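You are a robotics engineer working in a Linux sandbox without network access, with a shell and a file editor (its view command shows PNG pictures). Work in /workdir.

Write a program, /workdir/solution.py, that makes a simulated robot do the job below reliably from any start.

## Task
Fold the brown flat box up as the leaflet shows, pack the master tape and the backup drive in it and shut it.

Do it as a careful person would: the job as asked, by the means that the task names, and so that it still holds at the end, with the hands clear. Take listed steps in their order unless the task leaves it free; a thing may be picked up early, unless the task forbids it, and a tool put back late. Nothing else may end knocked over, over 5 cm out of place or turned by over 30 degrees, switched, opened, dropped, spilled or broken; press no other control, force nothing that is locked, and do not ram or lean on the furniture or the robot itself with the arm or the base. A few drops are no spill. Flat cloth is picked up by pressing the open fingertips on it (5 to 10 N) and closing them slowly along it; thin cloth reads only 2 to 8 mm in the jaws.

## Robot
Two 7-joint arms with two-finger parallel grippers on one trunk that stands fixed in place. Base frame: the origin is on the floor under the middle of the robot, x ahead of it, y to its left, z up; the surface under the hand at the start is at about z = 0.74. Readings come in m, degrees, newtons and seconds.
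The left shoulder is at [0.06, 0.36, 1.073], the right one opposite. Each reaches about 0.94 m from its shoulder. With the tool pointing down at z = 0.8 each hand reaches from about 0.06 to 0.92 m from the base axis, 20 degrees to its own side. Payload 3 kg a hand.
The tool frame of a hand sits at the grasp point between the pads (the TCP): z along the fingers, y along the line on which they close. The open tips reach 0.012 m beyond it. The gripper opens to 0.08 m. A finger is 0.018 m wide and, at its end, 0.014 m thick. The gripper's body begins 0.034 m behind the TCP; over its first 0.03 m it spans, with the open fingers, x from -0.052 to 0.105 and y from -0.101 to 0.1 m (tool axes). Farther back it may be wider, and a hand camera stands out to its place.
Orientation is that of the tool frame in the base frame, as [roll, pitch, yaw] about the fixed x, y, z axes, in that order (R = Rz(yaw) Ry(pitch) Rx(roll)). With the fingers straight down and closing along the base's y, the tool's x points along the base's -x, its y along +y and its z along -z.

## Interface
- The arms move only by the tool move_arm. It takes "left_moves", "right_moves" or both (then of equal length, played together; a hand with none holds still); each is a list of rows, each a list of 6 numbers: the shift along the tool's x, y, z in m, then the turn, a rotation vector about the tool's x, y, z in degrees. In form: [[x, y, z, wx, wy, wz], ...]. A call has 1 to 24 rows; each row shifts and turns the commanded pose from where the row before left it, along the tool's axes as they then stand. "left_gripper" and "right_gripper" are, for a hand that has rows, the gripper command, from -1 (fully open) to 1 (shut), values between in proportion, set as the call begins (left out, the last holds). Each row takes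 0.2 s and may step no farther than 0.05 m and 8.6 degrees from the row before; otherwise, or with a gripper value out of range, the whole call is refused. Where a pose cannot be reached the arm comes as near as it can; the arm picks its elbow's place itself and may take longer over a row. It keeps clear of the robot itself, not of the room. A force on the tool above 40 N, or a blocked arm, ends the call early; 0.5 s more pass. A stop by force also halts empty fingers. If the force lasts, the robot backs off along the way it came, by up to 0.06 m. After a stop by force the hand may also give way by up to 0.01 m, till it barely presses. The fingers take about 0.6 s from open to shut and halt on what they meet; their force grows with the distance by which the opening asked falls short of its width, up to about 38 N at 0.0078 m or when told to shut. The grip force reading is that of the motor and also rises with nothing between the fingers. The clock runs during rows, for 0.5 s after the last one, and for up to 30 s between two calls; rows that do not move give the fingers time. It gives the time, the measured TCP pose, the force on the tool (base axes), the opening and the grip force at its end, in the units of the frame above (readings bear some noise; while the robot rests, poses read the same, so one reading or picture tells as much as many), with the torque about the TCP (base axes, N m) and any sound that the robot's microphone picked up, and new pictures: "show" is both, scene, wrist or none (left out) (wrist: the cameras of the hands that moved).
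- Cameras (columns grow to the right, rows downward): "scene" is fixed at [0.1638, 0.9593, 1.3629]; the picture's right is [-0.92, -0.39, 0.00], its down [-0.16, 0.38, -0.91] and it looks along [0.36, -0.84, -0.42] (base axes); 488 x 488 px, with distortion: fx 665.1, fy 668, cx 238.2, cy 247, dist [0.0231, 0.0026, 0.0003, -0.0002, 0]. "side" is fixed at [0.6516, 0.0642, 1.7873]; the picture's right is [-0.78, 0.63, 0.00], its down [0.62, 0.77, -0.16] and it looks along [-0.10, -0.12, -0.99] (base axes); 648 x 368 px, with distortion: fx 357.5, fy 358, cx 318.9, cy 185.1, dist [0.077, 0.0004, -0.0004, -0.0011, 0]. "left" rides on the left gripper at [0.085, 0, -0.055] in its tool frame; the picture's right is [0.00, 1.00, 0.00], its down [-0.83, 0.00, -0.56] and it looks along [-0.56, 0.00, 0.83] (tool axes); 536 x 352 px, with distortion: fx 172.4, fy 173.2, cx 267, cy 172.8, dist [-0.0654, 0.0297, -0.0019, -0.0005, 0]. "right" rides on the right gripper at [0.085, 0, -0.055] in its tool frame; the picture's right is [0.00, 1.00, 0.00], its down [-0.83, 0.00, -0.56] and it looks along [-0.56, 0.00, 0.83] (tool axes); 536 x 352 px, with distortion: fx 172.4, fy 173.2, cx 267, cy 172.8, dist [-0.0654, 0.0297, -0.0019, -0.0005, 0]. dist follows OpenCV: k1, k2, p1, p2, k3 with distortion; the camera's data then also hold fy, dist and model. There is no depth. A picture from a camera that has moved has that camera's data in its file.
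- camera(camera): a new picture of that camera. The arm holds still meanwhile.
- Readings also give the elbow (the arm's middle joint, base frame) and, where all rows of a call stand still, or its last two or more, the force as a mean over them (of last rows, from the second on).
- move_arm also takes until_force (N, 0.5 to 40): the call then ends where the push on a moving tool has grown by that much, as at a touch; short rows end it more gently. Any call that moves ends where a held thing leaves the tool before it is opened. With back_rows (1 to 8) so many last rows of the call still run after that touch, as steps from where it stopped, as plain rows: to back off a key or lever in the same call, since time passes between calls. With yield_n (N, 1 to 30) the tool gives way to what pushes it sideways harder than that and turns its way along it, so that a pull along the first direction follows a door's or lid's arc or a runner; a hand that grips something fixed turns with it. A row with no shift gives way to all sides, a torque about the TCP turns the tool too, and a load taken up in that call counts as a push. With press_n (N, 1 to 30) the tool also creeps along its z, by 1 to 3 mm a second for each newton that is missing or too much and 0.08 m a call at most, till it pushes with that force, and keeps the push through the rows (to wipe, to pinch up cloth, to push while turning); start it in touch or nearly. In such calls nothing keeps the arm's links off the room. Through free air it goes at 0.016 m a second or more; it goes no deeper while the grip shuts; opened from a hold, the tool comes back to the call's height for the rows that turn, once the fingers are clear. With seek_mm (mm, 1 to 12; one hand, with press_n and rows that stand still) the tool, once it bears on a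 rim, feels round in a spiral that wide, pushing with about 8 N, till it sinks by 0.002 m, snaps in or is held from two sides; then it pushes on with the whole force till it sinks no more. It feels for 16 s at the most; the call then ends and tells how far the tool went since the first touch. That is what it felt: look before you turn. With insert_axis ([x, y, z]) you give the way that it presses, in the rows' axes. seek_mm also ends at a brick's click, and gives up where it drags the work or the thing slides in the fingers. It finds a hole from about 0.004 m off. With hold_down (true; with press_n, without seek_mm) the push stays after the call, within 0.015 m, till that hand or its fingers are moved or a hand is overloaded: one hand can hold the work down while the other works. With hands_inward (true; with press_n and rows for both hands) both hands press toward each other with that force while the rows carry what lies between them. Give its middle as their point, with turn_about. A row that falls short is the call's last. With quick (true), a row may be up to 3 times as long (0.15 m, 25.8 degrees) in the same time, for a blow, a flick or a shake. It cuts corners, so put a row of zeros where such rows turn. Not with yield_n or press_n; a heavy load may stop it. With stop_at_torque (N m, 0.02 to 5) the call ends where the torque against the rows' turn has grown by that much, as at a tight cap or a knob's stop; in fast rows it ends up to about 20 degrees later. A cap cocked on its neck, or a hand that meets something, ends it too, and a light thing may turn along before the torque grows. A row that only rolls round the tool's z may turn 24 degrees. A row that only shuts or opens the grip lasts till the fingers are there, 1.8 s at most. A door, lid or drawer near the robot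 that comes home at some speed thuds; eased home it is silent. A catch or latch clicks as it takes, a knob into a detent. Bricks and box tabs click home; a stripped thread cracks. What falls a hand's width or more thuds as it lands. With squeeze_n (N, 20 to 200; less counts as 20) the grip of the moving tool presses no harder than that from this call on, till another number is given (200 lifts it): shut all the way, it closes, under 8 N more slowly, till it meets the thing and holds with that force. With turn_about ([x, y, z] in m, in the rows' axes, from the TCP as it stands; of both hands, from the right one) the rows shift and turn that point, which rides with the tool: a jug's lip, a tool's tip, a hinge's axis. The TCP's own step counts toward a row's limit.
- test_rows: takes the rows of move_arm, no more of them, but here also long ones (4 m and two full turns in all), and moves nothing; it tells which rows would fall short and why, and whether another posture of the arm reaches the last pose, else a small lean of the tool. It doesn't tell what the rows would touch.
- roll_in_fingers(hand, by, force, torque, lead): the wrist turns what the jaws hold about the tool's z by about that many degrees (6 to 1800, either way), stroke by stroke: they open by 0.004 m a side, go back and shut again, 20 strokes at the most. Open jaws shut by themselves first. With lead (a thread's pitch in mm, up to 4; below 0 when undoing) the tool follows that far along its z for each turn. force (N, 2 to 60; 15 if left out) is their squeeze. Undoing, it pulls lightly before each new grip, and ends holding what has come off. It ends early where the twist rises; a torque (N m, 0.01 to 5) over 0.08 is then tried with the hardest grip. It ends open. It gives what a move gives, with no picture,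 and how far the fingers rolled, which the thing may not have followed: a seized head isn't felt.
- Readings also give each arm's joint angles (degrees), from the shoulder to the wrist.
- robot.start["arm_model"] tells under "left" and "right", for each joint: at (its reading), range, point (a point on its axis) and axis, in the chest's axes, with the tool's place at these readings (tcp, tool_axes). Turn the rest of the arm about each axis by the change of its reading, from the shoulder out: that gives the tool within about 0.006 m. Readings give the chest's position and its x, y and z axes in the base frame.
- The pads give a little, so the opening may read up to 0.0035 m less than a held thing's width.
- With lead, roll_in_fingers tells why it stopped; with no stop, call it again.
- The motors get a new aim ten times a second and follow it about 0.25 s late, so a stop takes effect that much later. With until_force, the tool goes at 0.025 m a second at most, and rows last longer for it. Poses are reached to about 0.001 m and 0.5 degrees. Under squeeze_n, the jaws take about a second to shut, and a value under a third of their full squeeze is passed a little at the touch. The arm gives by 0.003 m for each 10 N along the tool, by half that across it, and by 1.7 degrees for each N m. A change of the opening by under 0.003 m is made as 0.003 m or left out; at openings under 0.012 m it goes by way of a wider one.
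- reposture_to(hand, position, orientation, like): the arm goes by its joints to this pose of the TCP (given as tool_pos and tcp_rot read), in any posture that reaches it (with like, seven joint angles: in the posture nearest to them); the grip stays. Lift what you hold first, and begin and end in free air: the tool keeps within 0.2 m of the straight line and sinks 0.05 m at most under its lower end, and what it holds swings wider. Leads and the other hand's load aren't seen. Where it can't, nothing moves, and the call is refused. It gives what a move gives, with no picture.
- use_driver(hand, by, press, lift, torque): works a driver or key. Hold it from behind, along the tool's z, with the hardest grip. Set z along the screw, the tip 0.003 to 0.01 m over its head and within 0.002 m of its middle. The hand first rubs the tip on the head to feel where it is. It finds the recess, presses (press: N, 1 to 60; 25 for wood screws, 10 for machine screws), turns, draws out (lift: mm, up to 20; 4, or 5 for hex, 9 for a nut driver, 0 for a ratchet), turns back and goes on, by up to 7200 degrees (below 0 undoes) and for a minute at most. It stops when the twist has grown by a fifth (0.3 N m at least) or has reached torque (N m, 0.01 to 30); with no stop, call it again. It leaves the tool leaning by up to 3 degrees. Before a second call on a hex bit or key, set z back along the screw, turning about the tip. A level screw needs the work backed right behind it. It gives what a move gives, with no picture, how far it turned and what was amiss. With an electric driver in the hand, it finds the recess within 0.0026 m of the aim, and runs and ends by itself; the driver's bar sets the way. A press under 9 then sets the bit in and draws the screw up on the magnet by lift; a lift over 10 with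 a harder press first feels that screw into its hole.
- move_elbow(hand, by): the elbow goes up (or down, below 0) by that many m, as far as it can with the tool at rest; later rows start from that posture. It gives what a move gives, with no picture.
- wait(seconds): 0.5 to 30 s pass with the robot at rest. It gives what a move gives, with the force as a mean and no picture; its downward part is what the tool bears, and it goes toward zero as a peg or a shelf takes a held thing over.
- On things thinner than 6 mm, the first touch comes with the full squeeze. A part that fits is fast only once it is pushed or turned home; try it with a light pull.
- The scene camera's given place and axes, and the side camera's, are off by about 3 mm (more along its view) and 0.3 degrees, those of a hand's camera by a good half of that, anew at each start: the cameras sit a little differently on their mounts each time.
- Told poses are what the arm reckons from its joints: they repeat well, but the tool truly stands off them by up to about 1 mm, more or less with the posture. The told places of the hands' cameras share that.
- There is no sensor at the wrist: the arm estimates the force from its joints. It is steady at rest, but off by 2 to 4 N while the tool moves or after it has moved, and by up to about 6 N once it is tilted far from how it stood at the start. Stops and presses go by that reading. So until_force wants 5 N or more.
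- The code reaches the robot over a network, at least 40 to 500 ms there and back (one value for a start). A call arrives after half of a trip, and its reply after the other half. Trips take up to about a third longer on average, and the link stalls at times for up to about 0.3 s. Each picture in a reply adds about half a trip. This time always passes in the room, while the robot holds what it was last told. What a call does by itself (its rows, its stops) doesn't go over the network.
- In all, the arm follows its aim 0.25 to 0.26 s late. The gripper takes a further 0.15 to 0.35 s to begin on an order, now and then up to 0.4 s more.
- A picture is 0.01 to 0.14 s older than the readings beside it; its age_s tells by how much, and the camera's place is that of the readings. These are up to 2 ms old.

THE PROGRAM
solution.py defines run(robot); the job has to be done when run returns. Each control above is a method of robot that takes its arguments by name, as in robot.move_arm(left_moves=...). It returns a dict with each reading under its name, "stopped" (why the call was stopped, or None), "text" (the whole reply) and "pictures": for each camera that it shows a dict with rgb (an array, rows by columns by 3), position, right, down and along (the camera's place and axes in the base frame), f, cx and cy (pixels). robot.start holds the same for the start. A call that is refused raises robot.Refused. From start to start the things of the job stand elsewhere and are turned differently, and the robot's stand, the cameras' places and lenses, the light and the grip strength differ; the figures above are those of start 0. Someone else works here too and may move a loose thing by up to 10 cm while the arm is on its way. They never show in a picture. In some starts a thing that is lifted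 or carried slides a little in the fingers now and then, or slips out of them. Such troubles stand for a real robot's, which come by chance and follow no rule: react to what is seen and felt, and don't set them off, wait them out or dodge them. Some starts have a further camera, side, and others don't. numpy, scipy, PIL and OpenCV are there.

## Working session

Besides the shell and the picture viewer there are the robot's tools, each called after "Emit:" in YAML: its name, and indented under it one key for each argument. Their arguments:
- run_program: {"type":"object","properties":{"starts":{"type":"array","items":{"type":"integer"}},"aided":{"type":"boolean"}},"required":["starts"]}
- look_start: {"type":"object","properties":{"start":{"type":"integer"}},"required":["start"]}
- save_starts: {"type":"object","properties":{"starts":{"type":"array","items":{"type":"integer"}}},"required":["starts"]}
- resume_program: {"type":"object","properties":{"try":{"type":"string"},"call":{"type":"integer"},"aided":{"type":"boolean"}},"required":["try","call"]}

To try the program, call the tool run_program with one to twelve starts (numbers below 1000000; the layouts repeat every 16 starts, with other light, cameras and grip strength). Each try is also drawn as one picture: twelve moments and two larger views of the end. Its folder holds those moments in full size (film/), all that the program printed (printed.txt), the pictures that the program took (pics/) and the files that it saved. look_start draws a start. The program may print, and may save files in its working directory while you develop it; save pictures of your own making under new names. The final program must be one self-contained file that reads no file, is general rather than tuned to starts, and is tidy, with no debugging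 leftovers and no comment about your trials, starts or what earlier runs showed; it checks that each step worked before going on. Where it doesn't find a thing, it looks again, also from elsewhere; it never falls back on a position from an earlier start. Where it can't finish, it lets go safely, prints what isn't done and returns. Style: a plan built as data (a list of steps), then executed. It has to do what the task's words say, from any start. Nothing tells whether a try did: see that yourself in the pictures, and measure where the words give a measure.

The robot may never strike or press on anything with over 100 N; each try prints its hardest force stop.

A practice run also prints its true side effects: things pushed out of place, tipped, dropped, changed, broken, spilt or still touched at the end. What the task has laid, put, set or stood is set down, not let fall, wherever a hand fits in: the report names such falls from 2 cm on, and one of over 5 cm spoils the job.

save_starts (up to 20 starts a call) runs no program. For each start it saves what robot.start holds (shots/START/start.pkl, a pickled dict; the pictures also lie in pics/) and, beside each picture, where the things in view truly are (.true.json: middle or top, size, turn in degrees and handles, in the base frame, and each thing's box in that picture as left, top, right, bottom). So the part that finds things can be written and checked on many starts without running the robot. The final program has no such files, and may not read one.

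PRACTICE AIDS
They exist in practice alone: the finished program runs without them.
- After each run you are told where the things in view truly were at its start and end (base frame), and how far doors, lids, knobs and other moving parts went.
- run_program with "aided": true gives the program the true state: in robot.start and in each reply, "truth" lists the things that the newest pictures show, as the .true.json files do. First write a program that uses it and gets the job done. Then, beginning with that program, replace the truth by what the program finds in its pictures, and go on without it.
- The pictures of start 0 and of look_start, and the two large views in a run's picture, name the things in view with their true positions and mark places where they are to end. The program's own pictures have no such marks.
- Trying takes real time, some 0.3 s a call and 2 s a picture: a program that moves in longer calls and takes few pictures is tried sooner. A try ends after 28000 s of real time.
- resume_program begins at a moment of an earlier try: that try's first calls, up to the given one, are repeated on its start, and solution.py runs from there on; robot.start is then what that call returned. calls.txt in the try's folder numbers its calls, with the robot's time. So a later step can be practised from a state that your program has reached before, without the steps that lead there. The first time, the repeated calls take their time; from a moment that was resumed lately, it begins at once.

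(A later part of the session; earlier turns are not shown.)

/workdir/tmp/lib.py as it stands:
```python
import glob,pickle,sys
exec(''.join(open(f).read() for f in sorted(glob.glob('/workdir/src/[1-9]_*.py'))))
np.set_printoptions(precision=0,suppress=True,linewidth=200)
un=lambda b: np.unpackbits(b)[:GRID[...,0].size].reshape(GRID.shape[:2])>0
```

```bash
cd /workdir/src; cat 6_act.py
```

```text
# ----------------------------------------------------------------------------------------- actions

class Action:
    """Something to do. It names the poses that take the most room and the angles that it is to leave."""
    stances = ()    # pairs of a hand and a pose in the box's frame
    feet = ()       # points of the box's frame that need the table under them
    yaws = (-125, -60)  # how the box may be turned
    together = True  # whether the two hands work at the same time
    goal = {}       # crease: (least, most)
    doubts = {}     # the same for where a try may leave the creases
    leaves = {}     # the angles that creases have once the goal is reached
    hand, viewpoint, finished = LEFT, (10, 35), False

    def check(self, job):
        if self.doubts:
            job.inspect(self.hand, self.doubts, self.viewpoint)
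        if self.done(job):
            job.box.state.update(self.leaves)

    def done(self, job):
        if self.goal:
            return all(least <= job.box.state[name] <= most for name, (least, most) in self.goal.items())
        return self.finished


class Survey(Action):
    """Find the blank, the goods, the table's edge and everything that has to be kept clear of."""

    def run(self, job):
        things = [job.box, *job.goods.values()]
        for hand in job.hands.values():
            hand.open(80)
            job.rise(hand, ALOFT + 40)
        for thing in things:
            thing.state.update(x=550, y=0)
        views = job.survey(things, rounds=2)
        shoulders = {name: hand.arm.points[0] for name, hand in job.hands.items()}
        job.room = Room(views, job.box, job.goods.values(), shoulders)
        self.finished = True


class FeelTable(Action):
    """Let a hand learn the table's height where the box is going to be folded."""

    def __init__(self, hand):
        self.hand, self.grip = hand, stance((0, 0, 3), -90)
        self.stances, self.feet = [(hand, self.grip)], [(0, 0)]

    def run(self, job):
        frame, hand = job.approach({self.hand: raised(self.grip, HOVER)})
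        feel(hand, frame(self.grip), 80)
        job.rise(hand)
        self.finished = True


class Calibrate(Action):
    """Each hand sees the flat blank from two opposite sides.

    That tells how its camera sits on its mount, and how far the two arms' reckonings are apart.
    """
    poses = [stance((0, -20, 150), -90), stance((0, 110, 150), 90)]
    stances, together = list(itertools.product((LEFT, RIGHT), poses)), False

    def run(self, job):
        box, everything, places = job.box, job.box.hanging_on(['base']), []
        for name, hand in job.hands.items():
            views = [job.approach({name: pose})[1].view() for pose in self.poses]
            hand.lens.mount = np.zeros(6)
            state = fit(box, box.state, views, {'x': 10, 'y': 10, 'yaw': 5}, everything, (8, 5, 3, 2), lens=hand.lens)
            if any(support(box, state, [view], everything) @ (1, -SURE) < 0 for view in views):
                hand.lens.mount = np.zeros(6)
                raise Trouble('the views of the blank do not agree')
            box.state = state
            places.append(box.frame.origin)
        self.finished = np.linalg.norm(places[0] - places[1]) < 8
        if self.finished:
            job.hands[LEFT].correct(places[0] - places[1])


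class Crease(Action):
    """Fold a panel far beyond its angle with the shut fingers, so that it springs back to about that.

    The fingers work at `along` on the crease and go round to the angle `peak`, where they press with
    `press`. The other hand holds the blank at `hold`.
    """
    vague = None    # creases beyond which the panels are no guide to where the box is
    berth = 7       # how far beyond the panel's edge the fingers come down
    firmness = 11   # the least push on the edge of a panel that is to be lifted
    rising = ((18, 0), (36, 0), (54, 0))    # the panel's angle and the hand's lean while it is lifted

    def __init__(self, hand, name, along, goal, hold, peak, press=0, depth=None):
        self.hand, self.name, self.along, self.goal, self.doubts = hand, name, along, {name: goal}, {name: (0, 125)}
        self.hold, self.peak, self.press, panel = hold, peak, press, PANELS[name]
        self.facing, self.out, self.hinge = panel.out, heading(panel.out), panel.hinge
        self.depth = depth or (np.array(panel.outline) @ self.out[:2]).max() - self.hinge
        self.view = self.toe(self.depth + 6, HOVER - 12)
        self.stances = [(hand, pose) for pose in (self.view, self.toe(self.depth + self.berth, 7), self.arc(peak))]
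        self.stances.append((OTHER[hand], hold))
        self.feet = [self.toe(self.depth - 25, 0).p[:2], hold.p[:2]]

    def toe(self, beyond, z, lean=15):
        point = self.out * (self.hinge + beyond) + abs(heading(self.facing + 90)) * self.along + UP * z
        return stance(point, self.facing, self.out * lean, TOE)

    def arc(self, angle):
        """The fingers behind the panel, and from 140 degrees on on top of its edge."""
        radius = self.depth - np.interp(angle, (100, 125, 140), (9, 6, 0))
        return self.toe(radius * cos(angle) + 1.5 * sin(angle) - np.interp(angle, (125, 140), (0, 6)),
                        1.5 + radius * sin(angle) - 1.5 * cos(angle), np.interp(angle, (100, 150), (15, 0)))

    def descent(self, heights, lean):
        """The way down to the panel's edge, slow at its end."""
        return ([self.toe(self.depth + self.berth, z, lean) for z in (48, 14)]
                + [self.toe(self.depth + 7, z, lean) for z in heights])

    def lift(self, frame, hand):
        """Nothing gets under a flat panel: push on its edge and take it up by friction, before it creeps off."""
        radius, further = self.depth - 6, 0
        for _ in range(4):
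            hand.move(*map(frame, self.descent((8, 4, 2, 0.8), 0)))
            for _ in range(2):
                hand.go(*[frame(self.toe(radius - further, z, 0)) for z in (0.5, -0.5, -1.5, -2.5)], step=6)
                push = hand.reading('force') @ frame.axes @ self.out
                if push > self.firmness:
                    break
                further += min((self.firmness + 3 - push) / 2, 4) * (further < 8)
            hand.go(*[frame(self.toe(radius * cos(a) + 1.5 * sin(a) - further, radius * sin(a), lean))
                      for a, lean in self.rising])
            load = np.linalg.norm(hand.reading('force'))
            hand.go(frame(self.toe(self.depth + 8, 48, 0)), step=15)
            if load > 5.5:
                return

    def fold(self, frame, hand):
        depth, clear = self.depth, min(75, 0.56 * self.peak - 18)
        hand.move(*map(frame, self.descent((8, 5, 4), 8)))
        path = [self.toe(depth - 4, 4, 8), self.toe(0.73 * depth, 0.68 * depth - 8)]
        path += [self.arc(angle) for angle in [*np.arange(50, self.peak - 5, 15), self.peak]]
        hand.go(*map(frame, path), step=7)
        if self.press:
            hand.stay(10, press_n=self.press)
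        path = [self.arc(angle) for angle in [*np.arange(self.peak - 15, clear, -15), clear]]
        hand.go(*map(frame, path + [self.toe(depth * cos(clear) + 8, depth + 14)]), step=8)

    def run(self, job):
        frame, hand, holder = job.approach({self.hand: self.view, OTHER[self.hand]: raised(self.hold, HOVER)}, self.vague)
        hand.open(0)
        land(holder, frame(self.hold), 80, 27)
        if job.box.state[self.name] < 14:
            self.lift(frame, hand)
        self.fold(frame, hand)
        hand.move(frame(self.view))
        job.rise(holder)
        job.box.state.update(self.leaves)


def holding(x, y, facing, lean=12):
    """The open fingertips on the flat blank, the wrist leaning towards `facing`."""
    return stance((x, y, 3), facing, heading(facing) * lean, HEEL)


class FoldSide(Crease):
    """Fold up a side wall. On the way down its ears meet the blank, and stay bent back."""
    viewpoint = (70, 20)

    def __init__(self, hand):
        hold = holding(-58 * SIDE[hand], 22, 90 + 90 * SIDE[hand])
        super().__init__(hand, f'{hand} side', -25, (76, 106), hold, 158, 26)
        self.leaves = {f'{hand} {end} ear': -39 for end in ('front', 'back')}


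class TurnEar(Action):
    """Swing an ear into the box, beyond square, while the other hand holds the opposite wall."""

    def __init__(self, hand, end):
        self.name, self.hand, self.side, self.end = f'{hand} {end} ear', hand, SIDE[hand], -1 if end == 'front' else 1
        self.goal, self.doubts, self.viewpoint = {self.name: (72, 110)}, {self.name: (-39, 120)}, (10, -35 * self.end)
        self.grip = side_grip(-self.side, -42 * self.end)
        self.view = stance((60 * self.side, 135 * self.end, HOVER), 90 * self.end)
        self.stances = [(hand, self.push(-50, 10)), (hand, self.push(168)), (hand, self.view), (OTHER[hand], self.grip)]
        self.feet = [(0, 10)]

    def push(self, angle, gap=0, z=24):
        radius, back = 34 - 2 * self.end, 1.5 + 14.5 * abs(cos(angle)) + 9 * abs(sin(angle)) + gap
        x, y = 86.5 - radius * sin(angle) + back * cos(angle), 73 + radius * cos(angle) + back * sin(angle)
        return stance((x * self.side, y * self.end, z), 90 * self.end, (0, 10 * self.end))

    def run(self, job):
        frame, hand, holder = job.approach({self.hand: self.view, OTHER[self.hand]: raised(self.grip, HOVER)})
        hand.open(0)
        clamp(holder, frame(self.grip))
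        hand.move(frame(self.push(-50, 10, 80)), frame(self.push(-50, 10)))
        hand.go(*[frame(self.push(angle)) for angle in (-50, -25, 0, 22, 45, 68, 90, 112, 135, 168)], step=8)
        hand.go(*[frame(self.push(angle)) for angle in (135, 112, 90, 75)], frame(self.push(75, z=75)), step=12)
        hand.move(frame(self.view))
        holder.open(44)
        job.rise(holder)


FRONT_VIEW = stance((45, -125, HOVER), 0)


class BendInnerWall(Crease):
    """Crease the inner wall. Bearing on its edge for longer keeps the wall's narrow top on the table."""
    rising = ((18, 0), (36, 0), (54, -7), (68, -14), (80, -20))
    firmness, leaves = 14, {'wall top': 9}

    def __init__(self):
        super().__init__(RIGHT, 'inner wall', 0, (58, 110), holding(-9, 115, 180), 170)


class RaiseFront(Crease):
    """Raise the front wall half way, with the inner wall on it, so that the jaws can straddle the two."""
    viewpoint, vague, berth = (10, -125), {'front wall': (0, 25)}, 34

    def __init__(self):
        super().__init__(RIGHT, 'front wall', 0, (28, 70), holding(-9, 115, 180), 88, depth=51)
        self.doubts = {'front wall': (0, 50), 'inner wall': (70, 90)}


class LockFront(Action):
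    """Pinch the inner wall down over the ears and press the wall's top until the tabs click home."""
    goal, doubts = {'front wall': (72, 100)}, {'front wall': (35, 90), 'wall top': (40, 88)}
    leaves = {'front wall': 89, 'wall top': 85, 'inner wall': 95, 'left side': 90, 'right side': 90,
              'left front ear': 90, 'right front ear': 90}
    hand, viewpoint, feet, yaws = RIGHT, (10, -125), [(-50, -80), (45, -73)], (-100, -72)
    earlier = np.inf  # the clicks that were heard before this step
    hold, thumb = stance((-40, 97, 3), 180), stance((-50, -73, 52), 180, (-15, 0))

    def __init__(self):
        self.stances = [(RIGHT, self.finger(-130, z, 36)) for z in (15, HOVER - 30)]
        self.stances += [(RIGHT, self.wall(87, 45)), (RIGHT, self.wall(87, 0)), (LEFT, self.hold), (LEFT, self.thumb)]

    @staticmethod
    def finger(y, z, lean, opening=62):
        """The right hand with the tip of its outer finger at this place."""
        return stance((45, y, z), 0, (0, -lean), (0, opening / 2, 12))

    def wall(self, angle, lean, opening=62, radius=33):
        return self.finger(-76.5 - radius * cos(angle) - 1.5 * sin(angle),
                           1.5 + radius * sin(angle) - 1.5 * cos(angle), lean, opening)

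    def pinch(self, frame, hand):
        """The outer finger raises the front wall; the inner one sweeps the inner wall down towards it."""
        hand.move(frame(self.finger(-130, HOVER - 30, 36)), frame(self.finger(-130, 15, 36)))
        path = [self.finger(-103, 16, 36)] + [self.wall(*a) for a in ((55, 38), (70, 41), (87, 45))]
        hand.go(*map(frame, path), step=7)
        for lean, opening, radius in ((45, 54, 34), (43, 47, 35), (38, 40, 35), (20, 34, 32), (6, 27, 27),
                                      (0, 20, 22), (0, 13, 17)):
            with suppress(Slipped):
                hand.go(frame(self.wall(87, lean, opening, radius)), step=2.5, turn=4, jaws=opening)
        with suppress(Slipped):
            hand.go(frame(stance((45, -73, 19), 0)), step=3, jaws=0, squeeze_n=20)
        hand.stay(4)
        for z, opening in ((16, 22), (10, 24), (8, 24)):  # tabs that catch on the base need a lower grip
            if hand.opening > 11.5:
                hand.stay(3, opening)
                hand.aim = hand.pose
                hand.go(frame(self.finger(-77.5, z, 0, opening)), step=3)
                with suppress(Slipped):
                    hand.stay(5, 0, squeeze_n=200)

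    def run(self, job):
        self.earlier = min(self.earlier, job.link.clicks)
        frame, hand, holder = job.approach({RIGHT: FRONT_VIEW, LEFT: raised(self.hold, HOVER)})
        hand.open(62)
        land(holder, frame(self.hold), 80, 27)
        self.pinch(frame, hand)
        job.rise(holder, 110)
        holder.move(frame(raised(self.thumb, 110)), jaws=0)
        land(holder, frame(self.thumb), 0, 18)
        hand.stay(4, 14)
        hand.aim = hand.pose
        hand.go(frame(stance((45, -73, 12), 0)), step=3)
        for force in (32, 34, 35, 35, 35):  # the squeeze brings the tabs over their slots; they sink as it eases
            holder.bear(force)
            hand.stay(5, 0, squeeze_n=200)
            hand.stay(4, 14)
            if job.link.clicks >= self.earlier + 2:
                break
        holder.move(frame(raised(self.thumb, 90)), frame(stance((-150, 0, HOVER), 180)))
        hand.open(62)
        hand.move(raised(hand.aim, 90), frame(FRONT_VIEW))
        job.box.state.update(self.leaves)

    def done(self, job):
        return job.link.clicks >= self.earlier + 2 and super().done(job)


class FoldWing(Crease):
    """Fold up a wing of the lid a little beyond square, so that it will pass inside the side wall."""
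    viewpoint = (70, 110)

    def __init__(self, hand):
        hold = holding(-55 * SIDE[hand], 195, 90 + 90 * SIDE[hand])
        super().__init__(hand, f'{hand} wing', 195, (85, 120), hold, 165, 14)
        self.leaves = {self.name: 95}


def on_lid(wall, lid, along, off):
    """The y and z of a point that lies `along` the lid and `off` its inner face, at these two angles."""
    slope = wall + lid
    return (76.5 + 43 * cos(wall) + along * cos(slope) - off * sin(slope),
            1.5 + 43 * sin(wall) + along * sin(slope) + off * cos(slope))


class RaiseLid(Action):
    """Take the lid by its left wing and swing the back wall upright. Both spring back half way."""
    goal = {'back wall': (24, 70), 'lid': (10, 60)}
    doubts, feet = {'back wall': (0, 55), 'lid': (0, 45)}, [(0, 10), (0, 190)]
    grip = side_grip(1, -38, 30, 25)

    def __init__(self):
        self.stances = [(LEFT, self.wing(0, 0)), (LEFT, self.wing(88, 17)), (RIGHT, self.grip),
                        (RIGHT, raised(self.grip, HOVER))]

    @staticmethod
    def wing(wall, lid):
        return stance((-80.5, *on_lid(wall, lid, 70, 20)), 90, (0, -0.48 * (wall + lid)), (0, 0, 0))

    def run(self, job):
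        now = job.box.state['back wall'], job.box.state['lid']
        waiting = Pose(self.wing(*now).p - self.wing(*now).axes[:, 2] * 110, self.wing(*now).axes)
        frame, hand, holder = job.approach({LEFT: waiting, RIGHT: raised(self.grip, HOVER)})
        hand.open(36)
        clamp(holder, frame(self.grip))
        hand.move(frame(waiting), frame(self.wing(*now)))
        if not 0.8 < hand.grasp(20) < 7:
            raise Trouble('the wing is not in the jaws')
        path = [a for a in ((2, 10), (5, 22), (10, 35), (18, 45), (30, 47)) if sum(a) > sum(now)]
        path += [(45, 45), (58, 38), (70, 30), (80, 23), (88, 17), (75, 29), (60, 44), (45, 60), (46, 48), (47, 38)]
        hand.go(*[frame(self.wing(*a)) for a in path], step=12)
        job.box.state.update({'back wall': 42, 'lid': 26})
        hand.open(36)
        hand.shift(-hand.aim.axes[:, 2] * 60 - frame.axes[:, 0] * 8, step=15)
        hand.shift(-frame.axes[:, 0] * 60)
        holder.open(44)
        job.rise(holder)


class Carry(Action):
    """Take one of the goods somewhere, with the hand on whose side it lies."""

    def __init__(self, name):
        self.name, self.size = name, GOODS[name]

    def above(self, job, pose):
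        """The hand high over a pose. Close to its shoulder, the arm needs the wrist to lean away."""
        away = (pose.p - job.room.shoulders[self.hand])[:2]
        lean = unit(away) * np.clip((380 - np.linalg.norm(away)) / 4, 0, 25)
        return Pose(raised(pose, HOVER).p, tool_axes(tool_angles(pose.axes, 0)[0], lean))

    def take(self, job):
        """Grasp the thing across its width, where the fingers have most room; gives the grip."""
        thing, width = job.goods[self.name], self.size.width
        if not job.in_box(thing):
            self.hand = LEFT if thing.place[1] > min(job.box.place[1], 0) - 60 else RIGHT
        hand = job.hands[self.hand]
        others = [other.hulls(other.state)[0] for other in job.goods.values() if other is not thing]
        job.room.mind(low=footprint(others), tall=footprint(job.lid_hulls()))
        job.go_home(OTHER[self.hand])

        def ease(grip):
            spare = np.minimum(job.room.margins(Needs([(self.hand, grip)]), thing.place[None]), (0, 20, 0, 20))
            roll = hand.arm.posture(self.above(job, thing.frame(grip)))[6] - hand.arm.middle[6]
            return spare[0] @ (2, 1, 1, 0.5) - abs(grip.p[0]) / 3 - abs(roll) / 6

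        for _ in range(4):
            before = thing.place
            grip = max([stance((x, 0, 4), facing) for facing in (0, 180) for x in (0, -10, 10, -18, 18)], key=ease)
            job.travel(hand, self.above(job, thing.frame(grip)))
            hand.open(80)
            if not job.believe(thing, [hand.view()], turn=30):
                job.survey([thing])
            elif np.linalg.norm(thing.place - before) < 12:
                break
        else:
            raise Trouble(f'the {self.name} does not stay where it is')
        hand.open(width + (7 if job.in_box(thing) else 14))
        hand.move(self.above(job, thing.frame(grip)), thing.frame(raised(grip, grip.p[2] + 24)))
        if hand.go(thing.frame(grip), step=4, until_force=7) and hand.pose.p[2] > grip.p[2] + 7:
            raise Trouble(f'a finger came down on something beside the {self.name}')
        if abs(hand.grasp(30) - width) > 4:
            raise Trouble(f'the {self.name} is not in the jaws')
        return grip

    def bring(self, job, grip, goal, floor):
        """Carry the thing no higher than the way demands, and set it down on `floor`."""
        thing, hand = job.goods[self.name], job.hands[self.hand]
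        needs = Needs([(self.hand, grip)], outline(thing, {}))
        before, after = (tool_angles(Frame(*place)(grip).axes, FACING[self.hand])[0] for place in (thing.place, goal))
        goal = vec(*goal[:2], thing.place[2] + after - before)
        way = without_halts(job.room.route(needs, thing.place, goal, care=(0.3, 1, 1, 1)))
        low = LOW if job.room.margins(needs, way)[:, 0].min() < 0 else 14
        heights = np.interp(np.linalg.norm(way[:, :2] - job.box.place[:2], axis=1), (180, 220), (52 if job.walls() else low, low))
        poses = [Frame(*place, height)(grip) for place, height in zip(way, heights)]
        with suppress(Slipped):
            hand.move(*poses, step=25, turn=6)
            hand.move(raised(poses[-1], floor + grip.p[2] + 8), step=5)
            hand.shift(-UP * 11, step=3, until_force=6)
        nearest = np.argmin([np.linalg.norm((pose.p - hand.pose.p)[:2]) for pose in poses])
        thing.state.update(zip(('x', 'y', 'yaw'), way[nearest]))
        held = hand.opening > self.size.width - 6
        hand.stay(4, self.size.width + 7, squeeze_n=200)
        if not held:
            print(f'  the {self.name} slipped out')
        return held

    def check(self, job):
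        thing, hand = job.goods[self.name], job.hands[self.hand]
        if hand.aim.p[2] < HOVER - 10:
            hand.move(self.above(job, hand.aim))
        hand.open(80)
        if not job.believe(thing, [hand.view()], radius=40):
            job.survey([thing])


class Clear(Carry):
    """Move one of the goods out of the lane in which the box is going to be folded."""
    spot = np.inf

    def done(self, job):
        thing = job.goods[self.name]
        return np.linalg.norm(thing.place[:2] - self.spot) < 15 or not (job.lane & footprint(thing.hulls(thing.state))).any()

    def run(self, job):
        thing, grip = job.goods[self.name], self.take(job)
        others = [other.hulls(other.state)[0] for other in job.goods.values() if other is not thing]
        job.room.mind(low=footprint(others, 10) | job.lane)
        facings = np.arange(0, 181, 30) * -SIDE[self.hand]
        places = job.room.places(facings - tool_angles(grip.axes, 90)[0])
        places = places[(places[:, 1] - job.box.place[1]) * SIDE[self.hand] < 0]
        ring = outline(thing, {})
        lack = np.maximum(20 - job.room.margins(Needs([(self.hand, grip)], ring, ring), places), 0)
        way = np.linalg.norm(places[:, :2] - thing.place[:2], axis=1)
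        costs = lack @ (2, 2, 2, 0.4) + 100 * (lack[:, 3] > 52) + way / 50 + 4 * abs(cos(places[:, 2]))
        goal = places[costs.argmin()]
        job.room.mind(low=footprint(others))
        self.spot = goal[:2]
        self.bring(job, grip, goal, 0)


class Pack(Carry):
    """Lay one of the goods on the base at `x`; then push it on to `rest` to make room for the other."""
    feet = [(-75, -60), (75, -60), (0, 60)]

    def __init__(self, name, x, rest):
        super().__init__(name)
        self.x, self.rest = x, rest
        self.stances, self.yaws = [(LEFT, stance((x, 0, 7), -90))], Shut.yaws

    def extent(self, job):
        """The least and the most x that the thing takes up in the box."""
        thing, frame = job.goods[self.name], job.box.frame
        across = (thing.hulls(thing.state)[0] - frame.origin) @ frame.axes[:, 0]
        return across.min(), across.max()

    def run(self, job):
        job.approach({LEFT: LID_VIEW})
        thing, frame, (least, most) = job.goods[self.name], job.box.frame, self.extent(job)
        if not job.in_box(thing) or most - least > self.size.width + 25 or most > 50:
            grip = self.take(job)
            yaw = job.box.state['yaw'] - 90 - tool_angles(grip.axes, 90)[0]
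            if not self.bring(job, grip, vec(*frame(stance((self.x, 0, 0), 0)).p[:2], yaw), 3):
                return
        if self.rest != self.x:
            hand, end = job.hands[self.hand], self.rest + self.size.width / 2 + 14.5
            start = self.extent(job)[1] + 21
            job.rise(hand)
            hand.open(0)
            hand.move(*[frame(stance((start, 0, z), -90)) for z in (HOVER - 12, 30, 8)])
            hand.go(*[frame(stance((x, 0, 8), -90)) for x in (end, end + 6)], step=5)
            thing.state.update(zip('xy', frame(stance((self.rest, 0, 0), 0)).p))

    def check(self, job):
        super().check(job)
        leaves_room = len(job.goods) == 1 or self.extent(job)[1] < self.rest + self.size.width / 2 + 10
        self.finished = job.in_box(job.goods[self.name]) and leaves_room
        if self.finished:
            del job.goods[self.name]


class Shut(Action):
    """Push the back wall up and the lid over, tuck the flap in behind the front wall and press the lid home.

    The left fingers stand behind the back wall and the hand's body bows over onto the lid. The right
    fingers stop the box from sliding, and then tuck the flap.
    """
    goal = {'back wall': (81, 98), 'lid': (84, 102)}
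    doubts = {'back wall': (35, 90), 'lid': (15, 90)}
    feet, yaws = [(-75, -50), (75, -50), (0, 60)], (-110, -35)

    def __init__(self):
        self.stances = [(LEFT, self.start(30, 18)), (LEFT, self.behind(90, 41, -27)),
                        (RIGHT, raised(self.before(-110, 80), HOVER)), (RIGHT, self.before(-90, 30))]

    @staticmethod
    def behind(wall, reach, lean, gap=0):
        y, z = on_lid(wall, 0, 0, 0)
        return stance((0, y + 2 + gap, z), 90, (0, lean), (-9, 0, 12 - reach))

    def start(self, wall, lid):
        return self.behind(wall, 10, 28, max(25, on_lid(wall, lid, 143, 0)[0] - on_lid(wall, 0, 0, 0)[0] + 28))

    @staticmethod
    def before(y, z):
        return stance((0, y, z), -90, (0, -38), TOE)

    def run(self, job):
        job.approach({LEFT: LID_VIEW})
        wall = job.box.state['back wall']
        start = self.start(wall, job.box.state['lid'])
        frame, stop, hand = job.approach({RIGHT: raised(self.before(-110, 80), HOVER), LEFT: raised(start, 240)})
        stop.open(60)
        hand.open(0)
        stop.move(frame(self.before(-90, 80)), frame(self.before(-90, 30)))
        stop.go(frame(self.before(-78.5, 30)), step=4)
        hand.move(frame(raised(start, 240)), frame(start), step=25)
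        hand.go(frame(self.behind(wall, 10, 28, 10)), step=15)
        path = ((wall + 5, 10, 28), (58, 10, 26), (70, 12, 20), (85, 15, 5, -1), (90, 20, 0, -2), (90, 32, -15, -3))
        hand.go(*[frame(self.behind(*a)) for a in path if a[0] > wall], step=5, turn=3)
        stop.go(frame(self.before(-96, 30)), frame(self.before(-96, 72)), step=10)
        stop.go(*[frame(self.before(*a)) for a in ((-82, 72), (-76, 67.5), (-69, 63.5), (-62.5, 62.5))], step=3)
        hand.go(frame(self.behind(90, 35.5, -19.5, -3)), step=2, turn=1)
        stop.go(frame(self.before(-85, 66)), frame(self.before(-110, 80)), step=6)
        hand.go(frame(self.behind(90, 40.5, -26.3, -3)), step=2, turn=1.5)
        hand.go(*[frame(self.behind(*a)) for a in ((90, 35, -19, -3), (90, 30, -12, 6), (90, 20, 0, 30))], step=4)
        job.box.state.update({'back wall': 90, 'lid': 90})

    def done(self, job):
        return job.lid_slope() > 177 and super().done(job)
```

```bash
cd /workdir/src; cat 7_plan.py dev.py; cat ../tmp/dry.py; cat ../S ../L
```

```text
# ---------------------------------------------------------------------------------------- the plan

Step = namedtuple('Step', 'title action tries', defaults=(8,))


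class MarkLane(Action):
    """Mark the part of the table that the folding will take, and the blank's way there."""

    def __init__(self, plan):
        self.plan = plan

    def run(self, job):
        job.room.mind()
        stops = job.itinerary(needs_of(self.plan, job.box))
        blanks = [np.concatenate(job.box.hulls({**job.box.state, 'x': x, 'y': y, 'yaw': yaw}))
                  for x, y, yaw in without_halts(job.route(stops[0]))]
        corners = np.c_[both_sides((195, -230), (195, 350)), np.zeros(4)]
        areas = [corners @ frame.axes.T + frame.origin for frame in itertools.starmap(Frame, stops)]
        job.lane = footprint(blanks, 50) | footprint(map(np.concatenate, zip(areas, areas[1:])))
        self.finished = True


def make_plan():
    plan = [Step('look over the table', Survey())]
    plan += [Step('choose where to fold', MarkLane(plan))]
    plan += [Step(f'move the {name} out of the way', Clear(name)) for name in GOODS]
    plan += [Step(f'feel the table with the {hand} hand', FeelTable(hand)) for hand in (RIGHT, LEFT)]
    plan += [Step('calibrate the cameras', Calibrate())]
    plan += [Step(f'fold up the {hand} side', FoldSide(hand)) for hand in SIDE]
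    plan += [Step(f'turn in the {hand} {end} ear', TurnEar(hand, end)) for hand in (RIGHT, LEFT) for end in ('front', 'back')]
    plan += [Step('crease the inner wall', BendInnerWall()),
             Step('raise the front wall', RaiseFront()),
             Step('lock the inner wall in its slots', LockFront()),
             Step('fold up the flap', Crease(LEFT, 'flap', -42, (48, 72), holding(8, 165, -90, 18), 118))]
    plan += [Step(f'fold up the {hand} wing', FoldWing(hand)) for hand in SIDE]
    plan += [Step('raise the back wall', RaiseLid()),
             Step('pack the master tape', Pack('master tape', -26, -44)),
             Step('pack the backup drive', Pack('backup drive', 31, 31)),
             Step('shut the lid', Shut())]
    return plan


def needs_of(steps, box):
    """The room that each of these steps takes, with the box as the steps before it leave it."""
    angles, needs = dict(box.state), []
    for step in (step for step in steps if step.action.stances):
        needs.append(Needs(step.action.stances, outline(box, angles), step.action.feet, step.action.yaws, step.action.together))
        angles.update({name: min(least + 8, most) for name, (least, most) in step.action.goal.items()})
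    return needs


def execute(job, plan):
    """Do the steps in their order, each until it is seen to have worked; gives those that are left."""
    tries, index = Counter(), 0
    while index < len(plan):
        step = plan[index]
        if step.action.done(job):
            index += 1
            continue
        if tries[index] == step.tries:
            break
        tries[index] += 1
        print(step.title)
        try:
            if step.action.stances:
                job.make_room(needs_of(plan[index:], job.box))
            step.action.run(job)
            step.action.check(job)
        except Trouble as trouble:
            print(f'  {trouble}')
            job.let_go()
            with suppress(Trouble):
                if job.room:
                    job.survey([job.box], step.action.doubts)
                    step.action.check(job)
    return plan[index:]


def run(robot):
    job, left = Job(robot), make_plan()
    try:
        left = execute(job, left)
    finally:
        job.let_go()
        print('not done: ' + '; '.join(step.title for step in left) if left else 'the box is packed and shut')

# ======================================================================== practice hooks
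import pickle, time, traceback
np.set_printoptions(precision=1, suppress=True, linewidth=220)
LOG = open('log.txt', 'w'); JOINTS = open('joints.pkl', 'wb'); D = type('D', (), dict(n=0, truth={}, job=None, looks=[], t0=time.time()))
def log(*a): print(D.n, *a, file=LOG, flush=True)
_print = print
def print(*a, **k):
    if 'file' in k: return _print(*a, **k)
    log('##', *[str(x)[:90] for x in a], '[%.0fs]' % D.job.link.last['time_s'] if D.job else ''); _print(str(a[0])[:80]) if str(a[0]).startswith(('not done', 'the box is', '  ')) else None
ABBR = {'right side':'RS','left side':'LS','right back ear':'RBE','left back ear':'LBE','right front ear':'RFE','left front ear':'LFE','back wall':'BW','lid':'LID','flap':'LF','right wing':'RW','left wing':'LW','front wall':'FW','wall top':'WT','inner wall':'IW'}
def truth_of(ts):
    o = {}
    for t in ts:
        n = t['name']
        if n == 'brown flat box' or n in GOODS:
            o.setdefault('box' if n[1] == 'r' else n, {}).update(x=t['centre'][0]*1000, y=t['centre'][1]*1000, yaw=t['yaw'], tilt=t['tilt'], cz=t['centre'][2]*1000)
        elif 'now' in t:
            k = n[15:].replace('lid wing', 'wing').replace('lid flap', 'flap')
            if k in ABBR: o.setdefault('box', {})[k] = t['now']
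    return o
_call = Link.call
def call(self, control, **kw):
    D.n += 1
    try: r = _call(self, control, **kw)
    except Trouble as e: log('  REFUSED', str(e)[:200]); raise
    if control == 'camera':
        for k, v in truth_of(r.get('truth', [])).items(): D.truth.setdefault(k, {}).update(v)
    if r.get('stopped') and 'until_force' not in kw: log('  STOP', r['stopped'][8:150])
    for l in r['text'].split('\n'):
        if 'heard' in l: log('  SND', l[:80])
    if control == 'move_arm' and ('short' in r['text'] or 'reach' in r['text']): log('  TXT', [l for l in r['text'].split('\n') if 'short' in l or 'reach' in l][0][:200])
    if control != 'camera':
        for n in SIDE:
            if n+'_moves' in kw or kw.get('hand') == n: pickle.dump((D.n, n, control, kw.get(n+'_moves', kw.get('like')), r[n+'_joint angles'], r[n+'_tool_pos'], r[n+'_tcp_rot'], r[n+'_force']), JOINTS); JOINTS.flush()
    if control == 'reposture_to' and VERBOSE: log('  fly', kw['hand'], vec(*kw['position'])*1000, vec(*r[kw['hand']+'_joint angles']).round(), vec(*r[kw['hand']+'_elbow'])*1000)
    if control == 'move_arm':
        y = r['right_elbow'][1]*1000
        if D.job and D.job.room and y < D.job.room.wall+95: log('  ELBOW', y)
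    return r
Link.call = call
_init = Job.__init__
def init(self, robot):
    if 'arm_model' not in robot.start: robot.start['arm_model'] = AM['arm_model']
    _init(self, robot); D.job = self
Job.__init__ = init
_rec = recognise
def recognise(thing, views, creases=None, radius=120, turn=24, ground=TABLE):
    t0 = time.time(); s, q = _rec(thing, views, creases, radius, turn, ground); T = dict(D.truth.get(thing.name, {})); o = []
    if 'x' in T:
        dy = wrap(s['yaw']-T['yaw']) if thing.name == 'box' else wrap(2*(s['yaw']-T['yaw']))/2
        o += ['err', vec(s['x']-T['x'], s['y']-T['y'], dy), 't%g' % T['tilt'] if T['tilt'] else '']
    o += ['%s %.0f/%.0f' % (ABBR[k], s[k], T.get(k, -99)) for k in ABBR if k in s and (k in (creases or {}) or abs(s[k]-T.get(k, s[k])) > 7)]
    log('  see', thing.name[:6], len(views), vec(s['x'], s['y'], wrap(s['yaw'])).round(), 'q%.2f' % q, *o, '%.1fs' % (time.time()-t0) if time.time()-t0 > 4 else '')
    if SAVE:
        pickle.dump(dict(n=D.n, name=thing.name, state=dict(thing.state), creases=creases, radius=radius, turn=turn, ground=ground, truth=T, got=s, q=q,
                         views=[(v.raw, v.lens.mount.copy(), v.lens.table_colour) for v in views]), open('look_%04d_%s.pkl' % (D.n, thing.name[:3]), 'wb'))
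    if CHEAT and 'x' in T and len(views) == 1:
        s = {**s, **{k: v for k, v in T.items() if k in s and k != 'yaw'}, 'yaw': s['yaw']-dy}; q = 1
    return s, q
_vinit = View.__init__
def vinit(self, picture, lens, tool, opening):
    _vinit(self, picture, lens, tool, opening)
    self.raw = ({**picture, 'rgb': cv2.imencode('.png', np.asarray(picture['rgb']))[1]}, tuple(tool), opening)
View.__init__ = vinit
_itin = Job.itinerary
def itinerary(self, needs):
    s = _itin(self, needs); near = self.box.place
    if not np.array_equal(s[0], near): log('  place', near, self.room.margins(needs[0], near[None])[0].round(), '->', *['%d:%d,%d,%d' % (i, *p) for i, p in enumerate(s) if i == 0 or (p != s[i-1]).any()], 'min', min(self.room.margins(n, p[None]).min() for n, p in zip(needs, s)).round())
    return s
Job.itinerary = itinerary
def st(h, tag='', at=TIP):
    p = D.job.box.frame.local(h.pose); log('  ', tag, h.name[0], p.p+p.axes@at, 'F', D.job.box.frame.axes.T@h.reading('force'), 'w%.1f' % h.opening)
def peek(h, tag='', keys=None):
    h.link.call('camera', camera=h.name); T = D.truth['box']
    log('  peek', tag, '%d %d %g' % (T['x'], T['y'], T['yaw']), *['%s=%.0f' % (ABBR[k], T[k]) for k in ABBR if k in T and (ABBR[k] in keys if keys else abs(T[k]) > .5)])
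def snapshot(job, index):
    pickle.dump(dict(n=D.n, index=index, box=job.box.state, goods={k: t.state for k, t in job.goods.items()}, offset={k: h.offset for k, h in job.hands.items()}, lane=np.packbits(job.lane) if job.lane is not False else None,
                     room=job.room and dict(edge=job.room.edge, wall=job.room.wall, shoulders=job.room.shoulders, fixed_low=np.packbits(job.room.fixed_low), fixed_tall=np.packbits(job.room.fixed_tall)),
                     lens={k: (h.lens.mount, h.lens.table_colour) for k, h in job.hands.items()}, aim={k: tuple(h.aim) for k, h in job.hands.items()}, AM=job.link.robot.start.get('arm_model')), open('snap_%04d.pkl' % D.n, 'wb'))
def restore(job, S):
    un = lambda b: np.unpackbits(b)[:GRID[..., 0].size].reshape(GRID.shape[:2]) > 0
    job.box.state = S['box']; D.n = S['n']
    for k, s in S['goods'].items(): job.goods[k].state = s
    job.goods = {k: t for k, t in job.goods.items() if k in S['goods']}
    if S['lane'] is not None: job.lane = un(S['lane'])
    job.room = Room.__new__(Room); job.room.__dict__.update(S['room']); job.room.fixed_low = un(S['room']['fixed_low']); job.room.fixed_tall = un(S['room']['fixed_tall']); job.room.mind()
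    for k, h in job.hands.items(): h.lens.mount, h.lens.table_colour = S['lens'][k]; h.aim = Pose(*S['aim'][k]); h.offset = S['offset'][k]; h.aim = h.aim if CALL == S['n'] else h.pose
    D.n = CALL
_needs_of = needs_of
def needs_of(steps, box):
    if len(steps) < 23: snapshot(D.job, min(LAST+1, 23)-len(steps))
    return _needs_of(steps, box)
class Halt(BaseException): pass
def run(robot):
    global AM
    S = pickle.loads(RESUME) if RESUME else None
    if S: AM = {'arm_model': S['AM']}
    job, plan = Job(robot), make_plan(); first = 0
    if S: restore(job, S); first = S['index'] + (CALL != S['n'])
    for i, s in enumerate(plan):
        def wrapd(s=s, i=i, f=s.action.run):
            def g(job):
                if i > LAST: raise Halt
                snapshot(job, i); f(job)
                if i == 0: log('  room edge %.0f wall %.0f' % (job.room.edge, job.room.wall))
                if isinstance(s.action, Calibrate): log('  mount', *[np.r_[h.lens.mount*(1, 1, 1, 10, 10, 10), h.offset] for h in job.hands.values()])
            return g
        s.action.run = wrapd()
        def chk(job, s=s, f=s.action.check):
            f(job)
            if not s.action.done(job): log('  -> NOT OK')
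        s.action.check = chk
        if i < first: s.action.done = lambda job: True
    if NOFIX:
        def lg(self): raise Halt
        Job.let_go = lg
    try:
        left = execute(job, plan[:LAST+1]); snapshot(job, LAST+1-len(left))
        if LAST >= len(plan)-1 or left: job.let_go()
        print('not done: '+left[0].title if left else 'the box is done')
    except Halt: log('halt')
    except Exception: log(traceback.format_exc()[-700:]); _print('crash')
    log('real %.0fs' % (time.time()-D.t0))
# dry.py [-v] layouts...   (layout>=100: random variation of layout%100)
import os; os.environ['OMP_NUM_THREADS']=os.environ['OPENBLAS_NUM_THREADS']='1'
exec(open('/workdir/tmp/lib.py').read())
cv2.setNumThreads(1)
V='-v' in sys.argv
def fk(arm,q):
    A,s,P,X=np.eye(3),np.zeros(3),[],[]
    for T,p,a in zip(rotation(arm.axes*(q-arm.at)[:,None]),arm.points,arm.axes):
        P.append(A@p+s); X.append(A@a); A,s=A@T,s+A@(p-T@p)
    return Pose(A@arm.tool.p+s,A@arm.tool.axes),np.array(P),np.array(X)
def ik(arm,q,pose):
    lo,hi=arm.rng; free=np.ones(7)
    for _ in range(16):
        t,P,X=fk(arm,q); e=np.r_[pose.p-t.p,300*Rotation.from_matrix(pose.axes@t.axes.T).as_rotvec()]
        if np.linalg.norm(e)<.5: break
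        tg=unit(np.cross(P[5]-P[0],P[3]-P[0])); ln=P[5]-P[0]; k=(P[3]-P[0])@ln/(ln@ln); sw=(np.cross(X,P[3]-P)@tg)*(np.arange(7)<3)-k*(np.cross(X,P[5]-P)@tg)*(np.arange(7)<4); J=np.r_[np.cross(X,t.p-P).T,300*X.T,[sw*.15]]*free; d=np.degrees(J.T@np.linalg.solve(J@J.T+400*np.eye(7),np.r_[e,0])); q=q+d/max(1,abs(d).max()/6); free*=(q>lo)&(q<hi); q=np.clip(q,lo,hi)
    return q,np.linalg.norm(e)
def balls(arm,q):
    t,P,X=fk(arm,q); z=t.axes[:,2]; f=P[4]-384*X[4]*np.sign(X[4]@(P[4]-P[3]))
    seg=[(P[0],P[2],62,6),(P[3]-50*X[3],P[3]+50*X[3],62,3),(f,P[4],58,9),(P[5]-40*X[5],P[5]+40*X[5],55,3),(P[5]+80*X[5]*-arm.side,P[5]+80*X[5]*-arm.side+(f-P[4])*150/384,50,4),(t.p-250*z,t.p-120*z,48,4),(t.p+t.axes@(0,-75,-62),t.p+t.axes@(0,75,-62),30,5)]
    return np.concatenate([np.c_[np.linspace(a,b,n),np.full(n,r)] for a,b,r,n in seg]+[[[*(t.p+t.axes@(92,0,-67)),20],[*(t.p+t.axes@(0,47,4)),10],[*(t.p+t.axes@(0,-47,4)),10]]])
class Fake:
    class Refused(Exception): pass
    def __init__(s,start):
        s.start=start; s.arm={n:Arm(start,n) for n in SIDE}; s.q={n:vec(*start[n+'_joint angles']) for n in SIDE}; s.w={n:80 for n in SIDE}; s.worst={}; s.job=None; s.step='survey'; s.n=0
        for n,a in s.arm.items(): a.rng=vec(*start['arm_model'][n]['range']).T
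        s.pose={n:fk(s.arm[n],s.q[n])[0] for n in SIDE}; s.B={n:balls(s.arm[n],s.q[n]) for n in SIDE}
    def note(s,k,v,n):
        if k=='ik' and s.worst.get((s.step,k),(9,))[0]<-4: return
        if v<s.worst.get((s.step,k),(1e9,))[0]: s.worst[s.step,k]=(v,n[0],s.n,np.r_[s.pose[n].p,tool_angles(s.pose[n].axes,FACING[n]),s.q[n]])
    def check(s,n):
        b=s.B[n]=balls(s.arm[n],s.q[n]); o=s.B[OTHER[n]]
        s.note('arm',(np.linalg.norm(b[:,None,:3]-o[:,:3],axis=2)-b[:,None,3]-o[:,3]).min(),n)
        s.note('wall',(b[:,1]-b[:,3]).min()-s.wall-10,n)
        q=b[:,:2]-s.LC-(0,8); u=q@heading(-100)[:2]; d=q@heading(-10)[:2]; z=b[:,2]
        e=np.c_[np.maximum(-u,u-420),np.max([z*.467-d*.884,z-265,d-193,-d],0)]
        s.note('leaf',(np.linalg.norm(np.maximum(e,0),axis=1)+np.minimum(e.max(1),0)-b[:,3]).min(),n)
        m=(b[:,2]-b[:,3]<np.where(b[:,1]>0,130,-99))&(b[:,0]-b[:,3]>230)
        s.note('tall',(Room.read(s.tall,b[m])-b[m,3]).min(initial=99),n)
        m=(b[:,2]-b[:,3]<22)&(b[:,0]>230)
        s.note('low',(Room.read(s.low,b[m])-b[m,3]).min(initial=99),n)
    def reply(s):
        s.n+=1; r=dict(stopped=None,text='heard click click')
        for n,p in s.pose.items(): r.update({n+'_tool_pos':(p.p+UP*740)/1000,n+'_tcp_rot':Rotation.from_matrix(p.axes).as_euler('xyz',degrees=True),n+'_grip_width':s.w[n]/1000,n+'_force':s.force})
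        return r
    force=np.zeros(3)
    def move_arm(s,**k):
        for i in range(max(len(k.get(n+'_moves',())) for n in SIDE)):
            for n in SIDE:
                if n+'_gripper' in k: s.w[n]=(1-k[n+'_gripper'])*40
                if n+'_moves' not in k: continue
                r=vec(*k[n+'_moves'][i]); p=s.pose[n]
                assert np.linalg.norm(r[:3])<=.05 and np.linalg.norm(r[3:])<=8.6 and i<24,'row too long'
                if not r.any(): continue
                s.pose[n]=Pose(p.p+p.axes@r[:3]*1000,p.axes@rotation(r[3:])); s.q[n],e=ik(s.arm[n],s.q[n],s.pose[n]); s.note('ik',10 if e<2 else -e,n); s.check(n)
        return s.reply()
    def reposture_to(s,hand,position,orientation,like):
        s.pose[hand]=Pose(vec(*position)*1000-UP*740,Rotation.from_euler('xyz',orientation,degrees=True).as_matrix()); q,e=ik(s.arm[hand],vec(*like),s.pose[hand]); s.note('ik',10 if e<2 else -e,hand)
        step=s.step; s.step+='~'
        for s.q[hand] in np.linspace(s.q[hand],q,10)[1:]: s.check(hand)
        s.step=step; s.check(hand); return s.reply()
def one(k):
    out=[]; g=globals(); g['print']=lambda *a: out.append('!'+str(a[0]).strip()) if str(a[0]).startswith('  ') else None
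    S=pickle.load(open(f'/workdir/rooms/{k%100}.pkl','rb')); R=Fake(pickle.load(open(f'/workdir/shots/{k%100}/start.pkl','rb'))); rm=S['room']; fl,ft=un(rm['fixed_low']),un(rm['fixed_tall'])
    rm['shoulders']={n:a.points[0] for n,a in R.arm.items()}
    for t in (S['box'],*S['goods'].values()): t['z']=0
    if k>=100:
        rng=np.random.default_rng(k); S['box']['x']+=rng.uniform(-25,25); S['box']['y']+=rng.uniform(0,30); S['box']['yaw']+=rng.uniform(-12,12)
        for t in S['goods'].values(): t['yaw']=rng.uniform(0,360); t['y']+=rng.uniform(0,30); t['x']+=rng.uniform(-20,20)
    import lay; R.LC=np.array(lay.LC[k%100]); R.wall=rm['wall']; R.tall=distances(ft); R.low=distances(fl); job=R.job=Job(R); plan=make_plan(); cur=[None]
    def survey(self,job):
        for p in SURVEY[:2]:
            for n,q in p.items(): job.travel(job.hands[n],q)
        job.room=Room.__new__(Room); job.room.__dict__.update(rm); job.room.fixed_low,job.room.fixed_tall=fl,ft; job.room.mind(); job.box.state=S['box']; self.finished=True
        for n,t in S['goods'].items(): job.goods[n].state=t
    Survey.run=survey; Hand.view=lambda s: None; Hand.bear=lambda s,f: None; Hand.correct=lambda s,e: None; Hand.touch=lambda s,d=0: s.shift(-UP*8)
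    def grasp(s,f):
        R.w[s.name]=cur[0].size.width if f==30 else 3; s.stay(1); return s.opening
    Hand.grasp=grasp
    def believe(s,t,v,creases=None,*a,**k):
        for c in creases or {}:
            if c in cur[0].goal and not cur[0].done(job) and R.step!='slide': t.state[c]={'inner wall':78,'front wall':38 if R.step=='14' else 89,'flap':58,'back wall':31 if R.step=='19' else 90,'lid':18 if R.step=='19' else 90}.get(c,95 if 'wing' in c else 84 if 'ear' in c else 89)
        return True
    Job.believe=believe
    def cal(self,job):
        for n in job.hands:
            for p in self.poses: job.approach({n:p})
        self.finished=True
    Calibrate.run=cal
    slide=Job.slide
    def sl(s,goal):
        st=R.step; R.step='slide'; a=s.box.place; slide(s,goal); R.step=st; out.append('%s>%d,%d,%d'%(cur[1:] and cur[1]+1,*s.box.place[:2],wrap(s.box.place[2])))
    Job.slide=sl
    for i,s in enumerate(plan):
        def f(job,i=i,s=s,run=s.action.run):
            cur[:]=s.action,i; m=job.room.margins(needs_of([s],job.box)[0],job.box.place[None])[0] if s.action.stances else [0]; out.extend(['(%d:%s%d)'%(i,'LTER'[np.argmin(m)],min(m))] if min(m)<-1 else []); R.step=str(i); R.force=job.box.frame.axes@s.action.out*15 if hasattr(s.action,'out') else np.zeros(3); run(job)
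        s.action.run=f
    if os.environ.get('X'): exec(os.environ['X'],{**g,**locals()})
    left=execute(job,plan[:int(os.environ.get('N',99))]); R.step='end'; job.let_go()
    lim=dict(arm=float(os.environ.get('A',5)),wall=15,tall=5,leaf=10,low=0,ik=0)
    bad=['%s:%s%d%s%s'%(st,kd,v[0],v[1],'%s\n    '%v[3].round().astype(int).tolist() if V else '') for (st,kd),v in R.worst.items() if v[0]<lim[kd] and kd in os.environ.get('K',kd)]
    return '%d n%d %s%s\n     %s'%(k,R.n,' '.join(out),' LEFT '+left[0].title if left else '',' '.join(bad)[:int(os.environ.get('W',700)) if V else 170])
if __name__=='__main__':
    from multiprocessing import Pool
    ks=[int(a) for a in sys.argv[1:] if a[0]!='-'] or sorted(int(f[:-4]) for f in os.listdir('/workdir/rooms'))
    with Pool(min(os.cpu_count(),len(ks)),maxtasksperchild=1) as P:
        for r in P.imap(one,ks): sys.stdout.write(r+'\n')
#!/bin/bash
# S: troubles in the newest run
W=${W:-125} ./L | awk '/^==/{print; next} /## [a-z].*\[/ && !/## (the|a finger|not)/{t=$0; sub(/ \[.*/,"",t)} /see /{s=$0} /STOP/{x=$0; sub(/: the force on the tool passed its limit at/,"",x); sub(/\(the readings.*/,"",x); print "  " t " | " x; q=1; next} /NOT OK/{if(!q) print "  " t " | NOT OK " s; q=0; next} /## (the|a finger|not)/ && !/hand stopped/{print "  " t " | " $0; q=1} /TXT|REFUSED|ELBOW|Trace|Error/{print "  " $0}'
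#!/bin/bash
# L [from-call] : newest log(s)
r=$(ls runs | tail -1 | cut -c1-3); for d in runs/${R:-$r}_start${S:-*}; do echo "== $d"; awk -v a=${1:-0} '$1+0>=a || $1 !~ /^[0-9]+$/' $d/log.txt | sed 's/  */ /g; s/\[ /[/g; s/\. / /g; s/\.\]/]/g' | cut -c1-${W:-170} | grep -E "${G:-.}"; done
```

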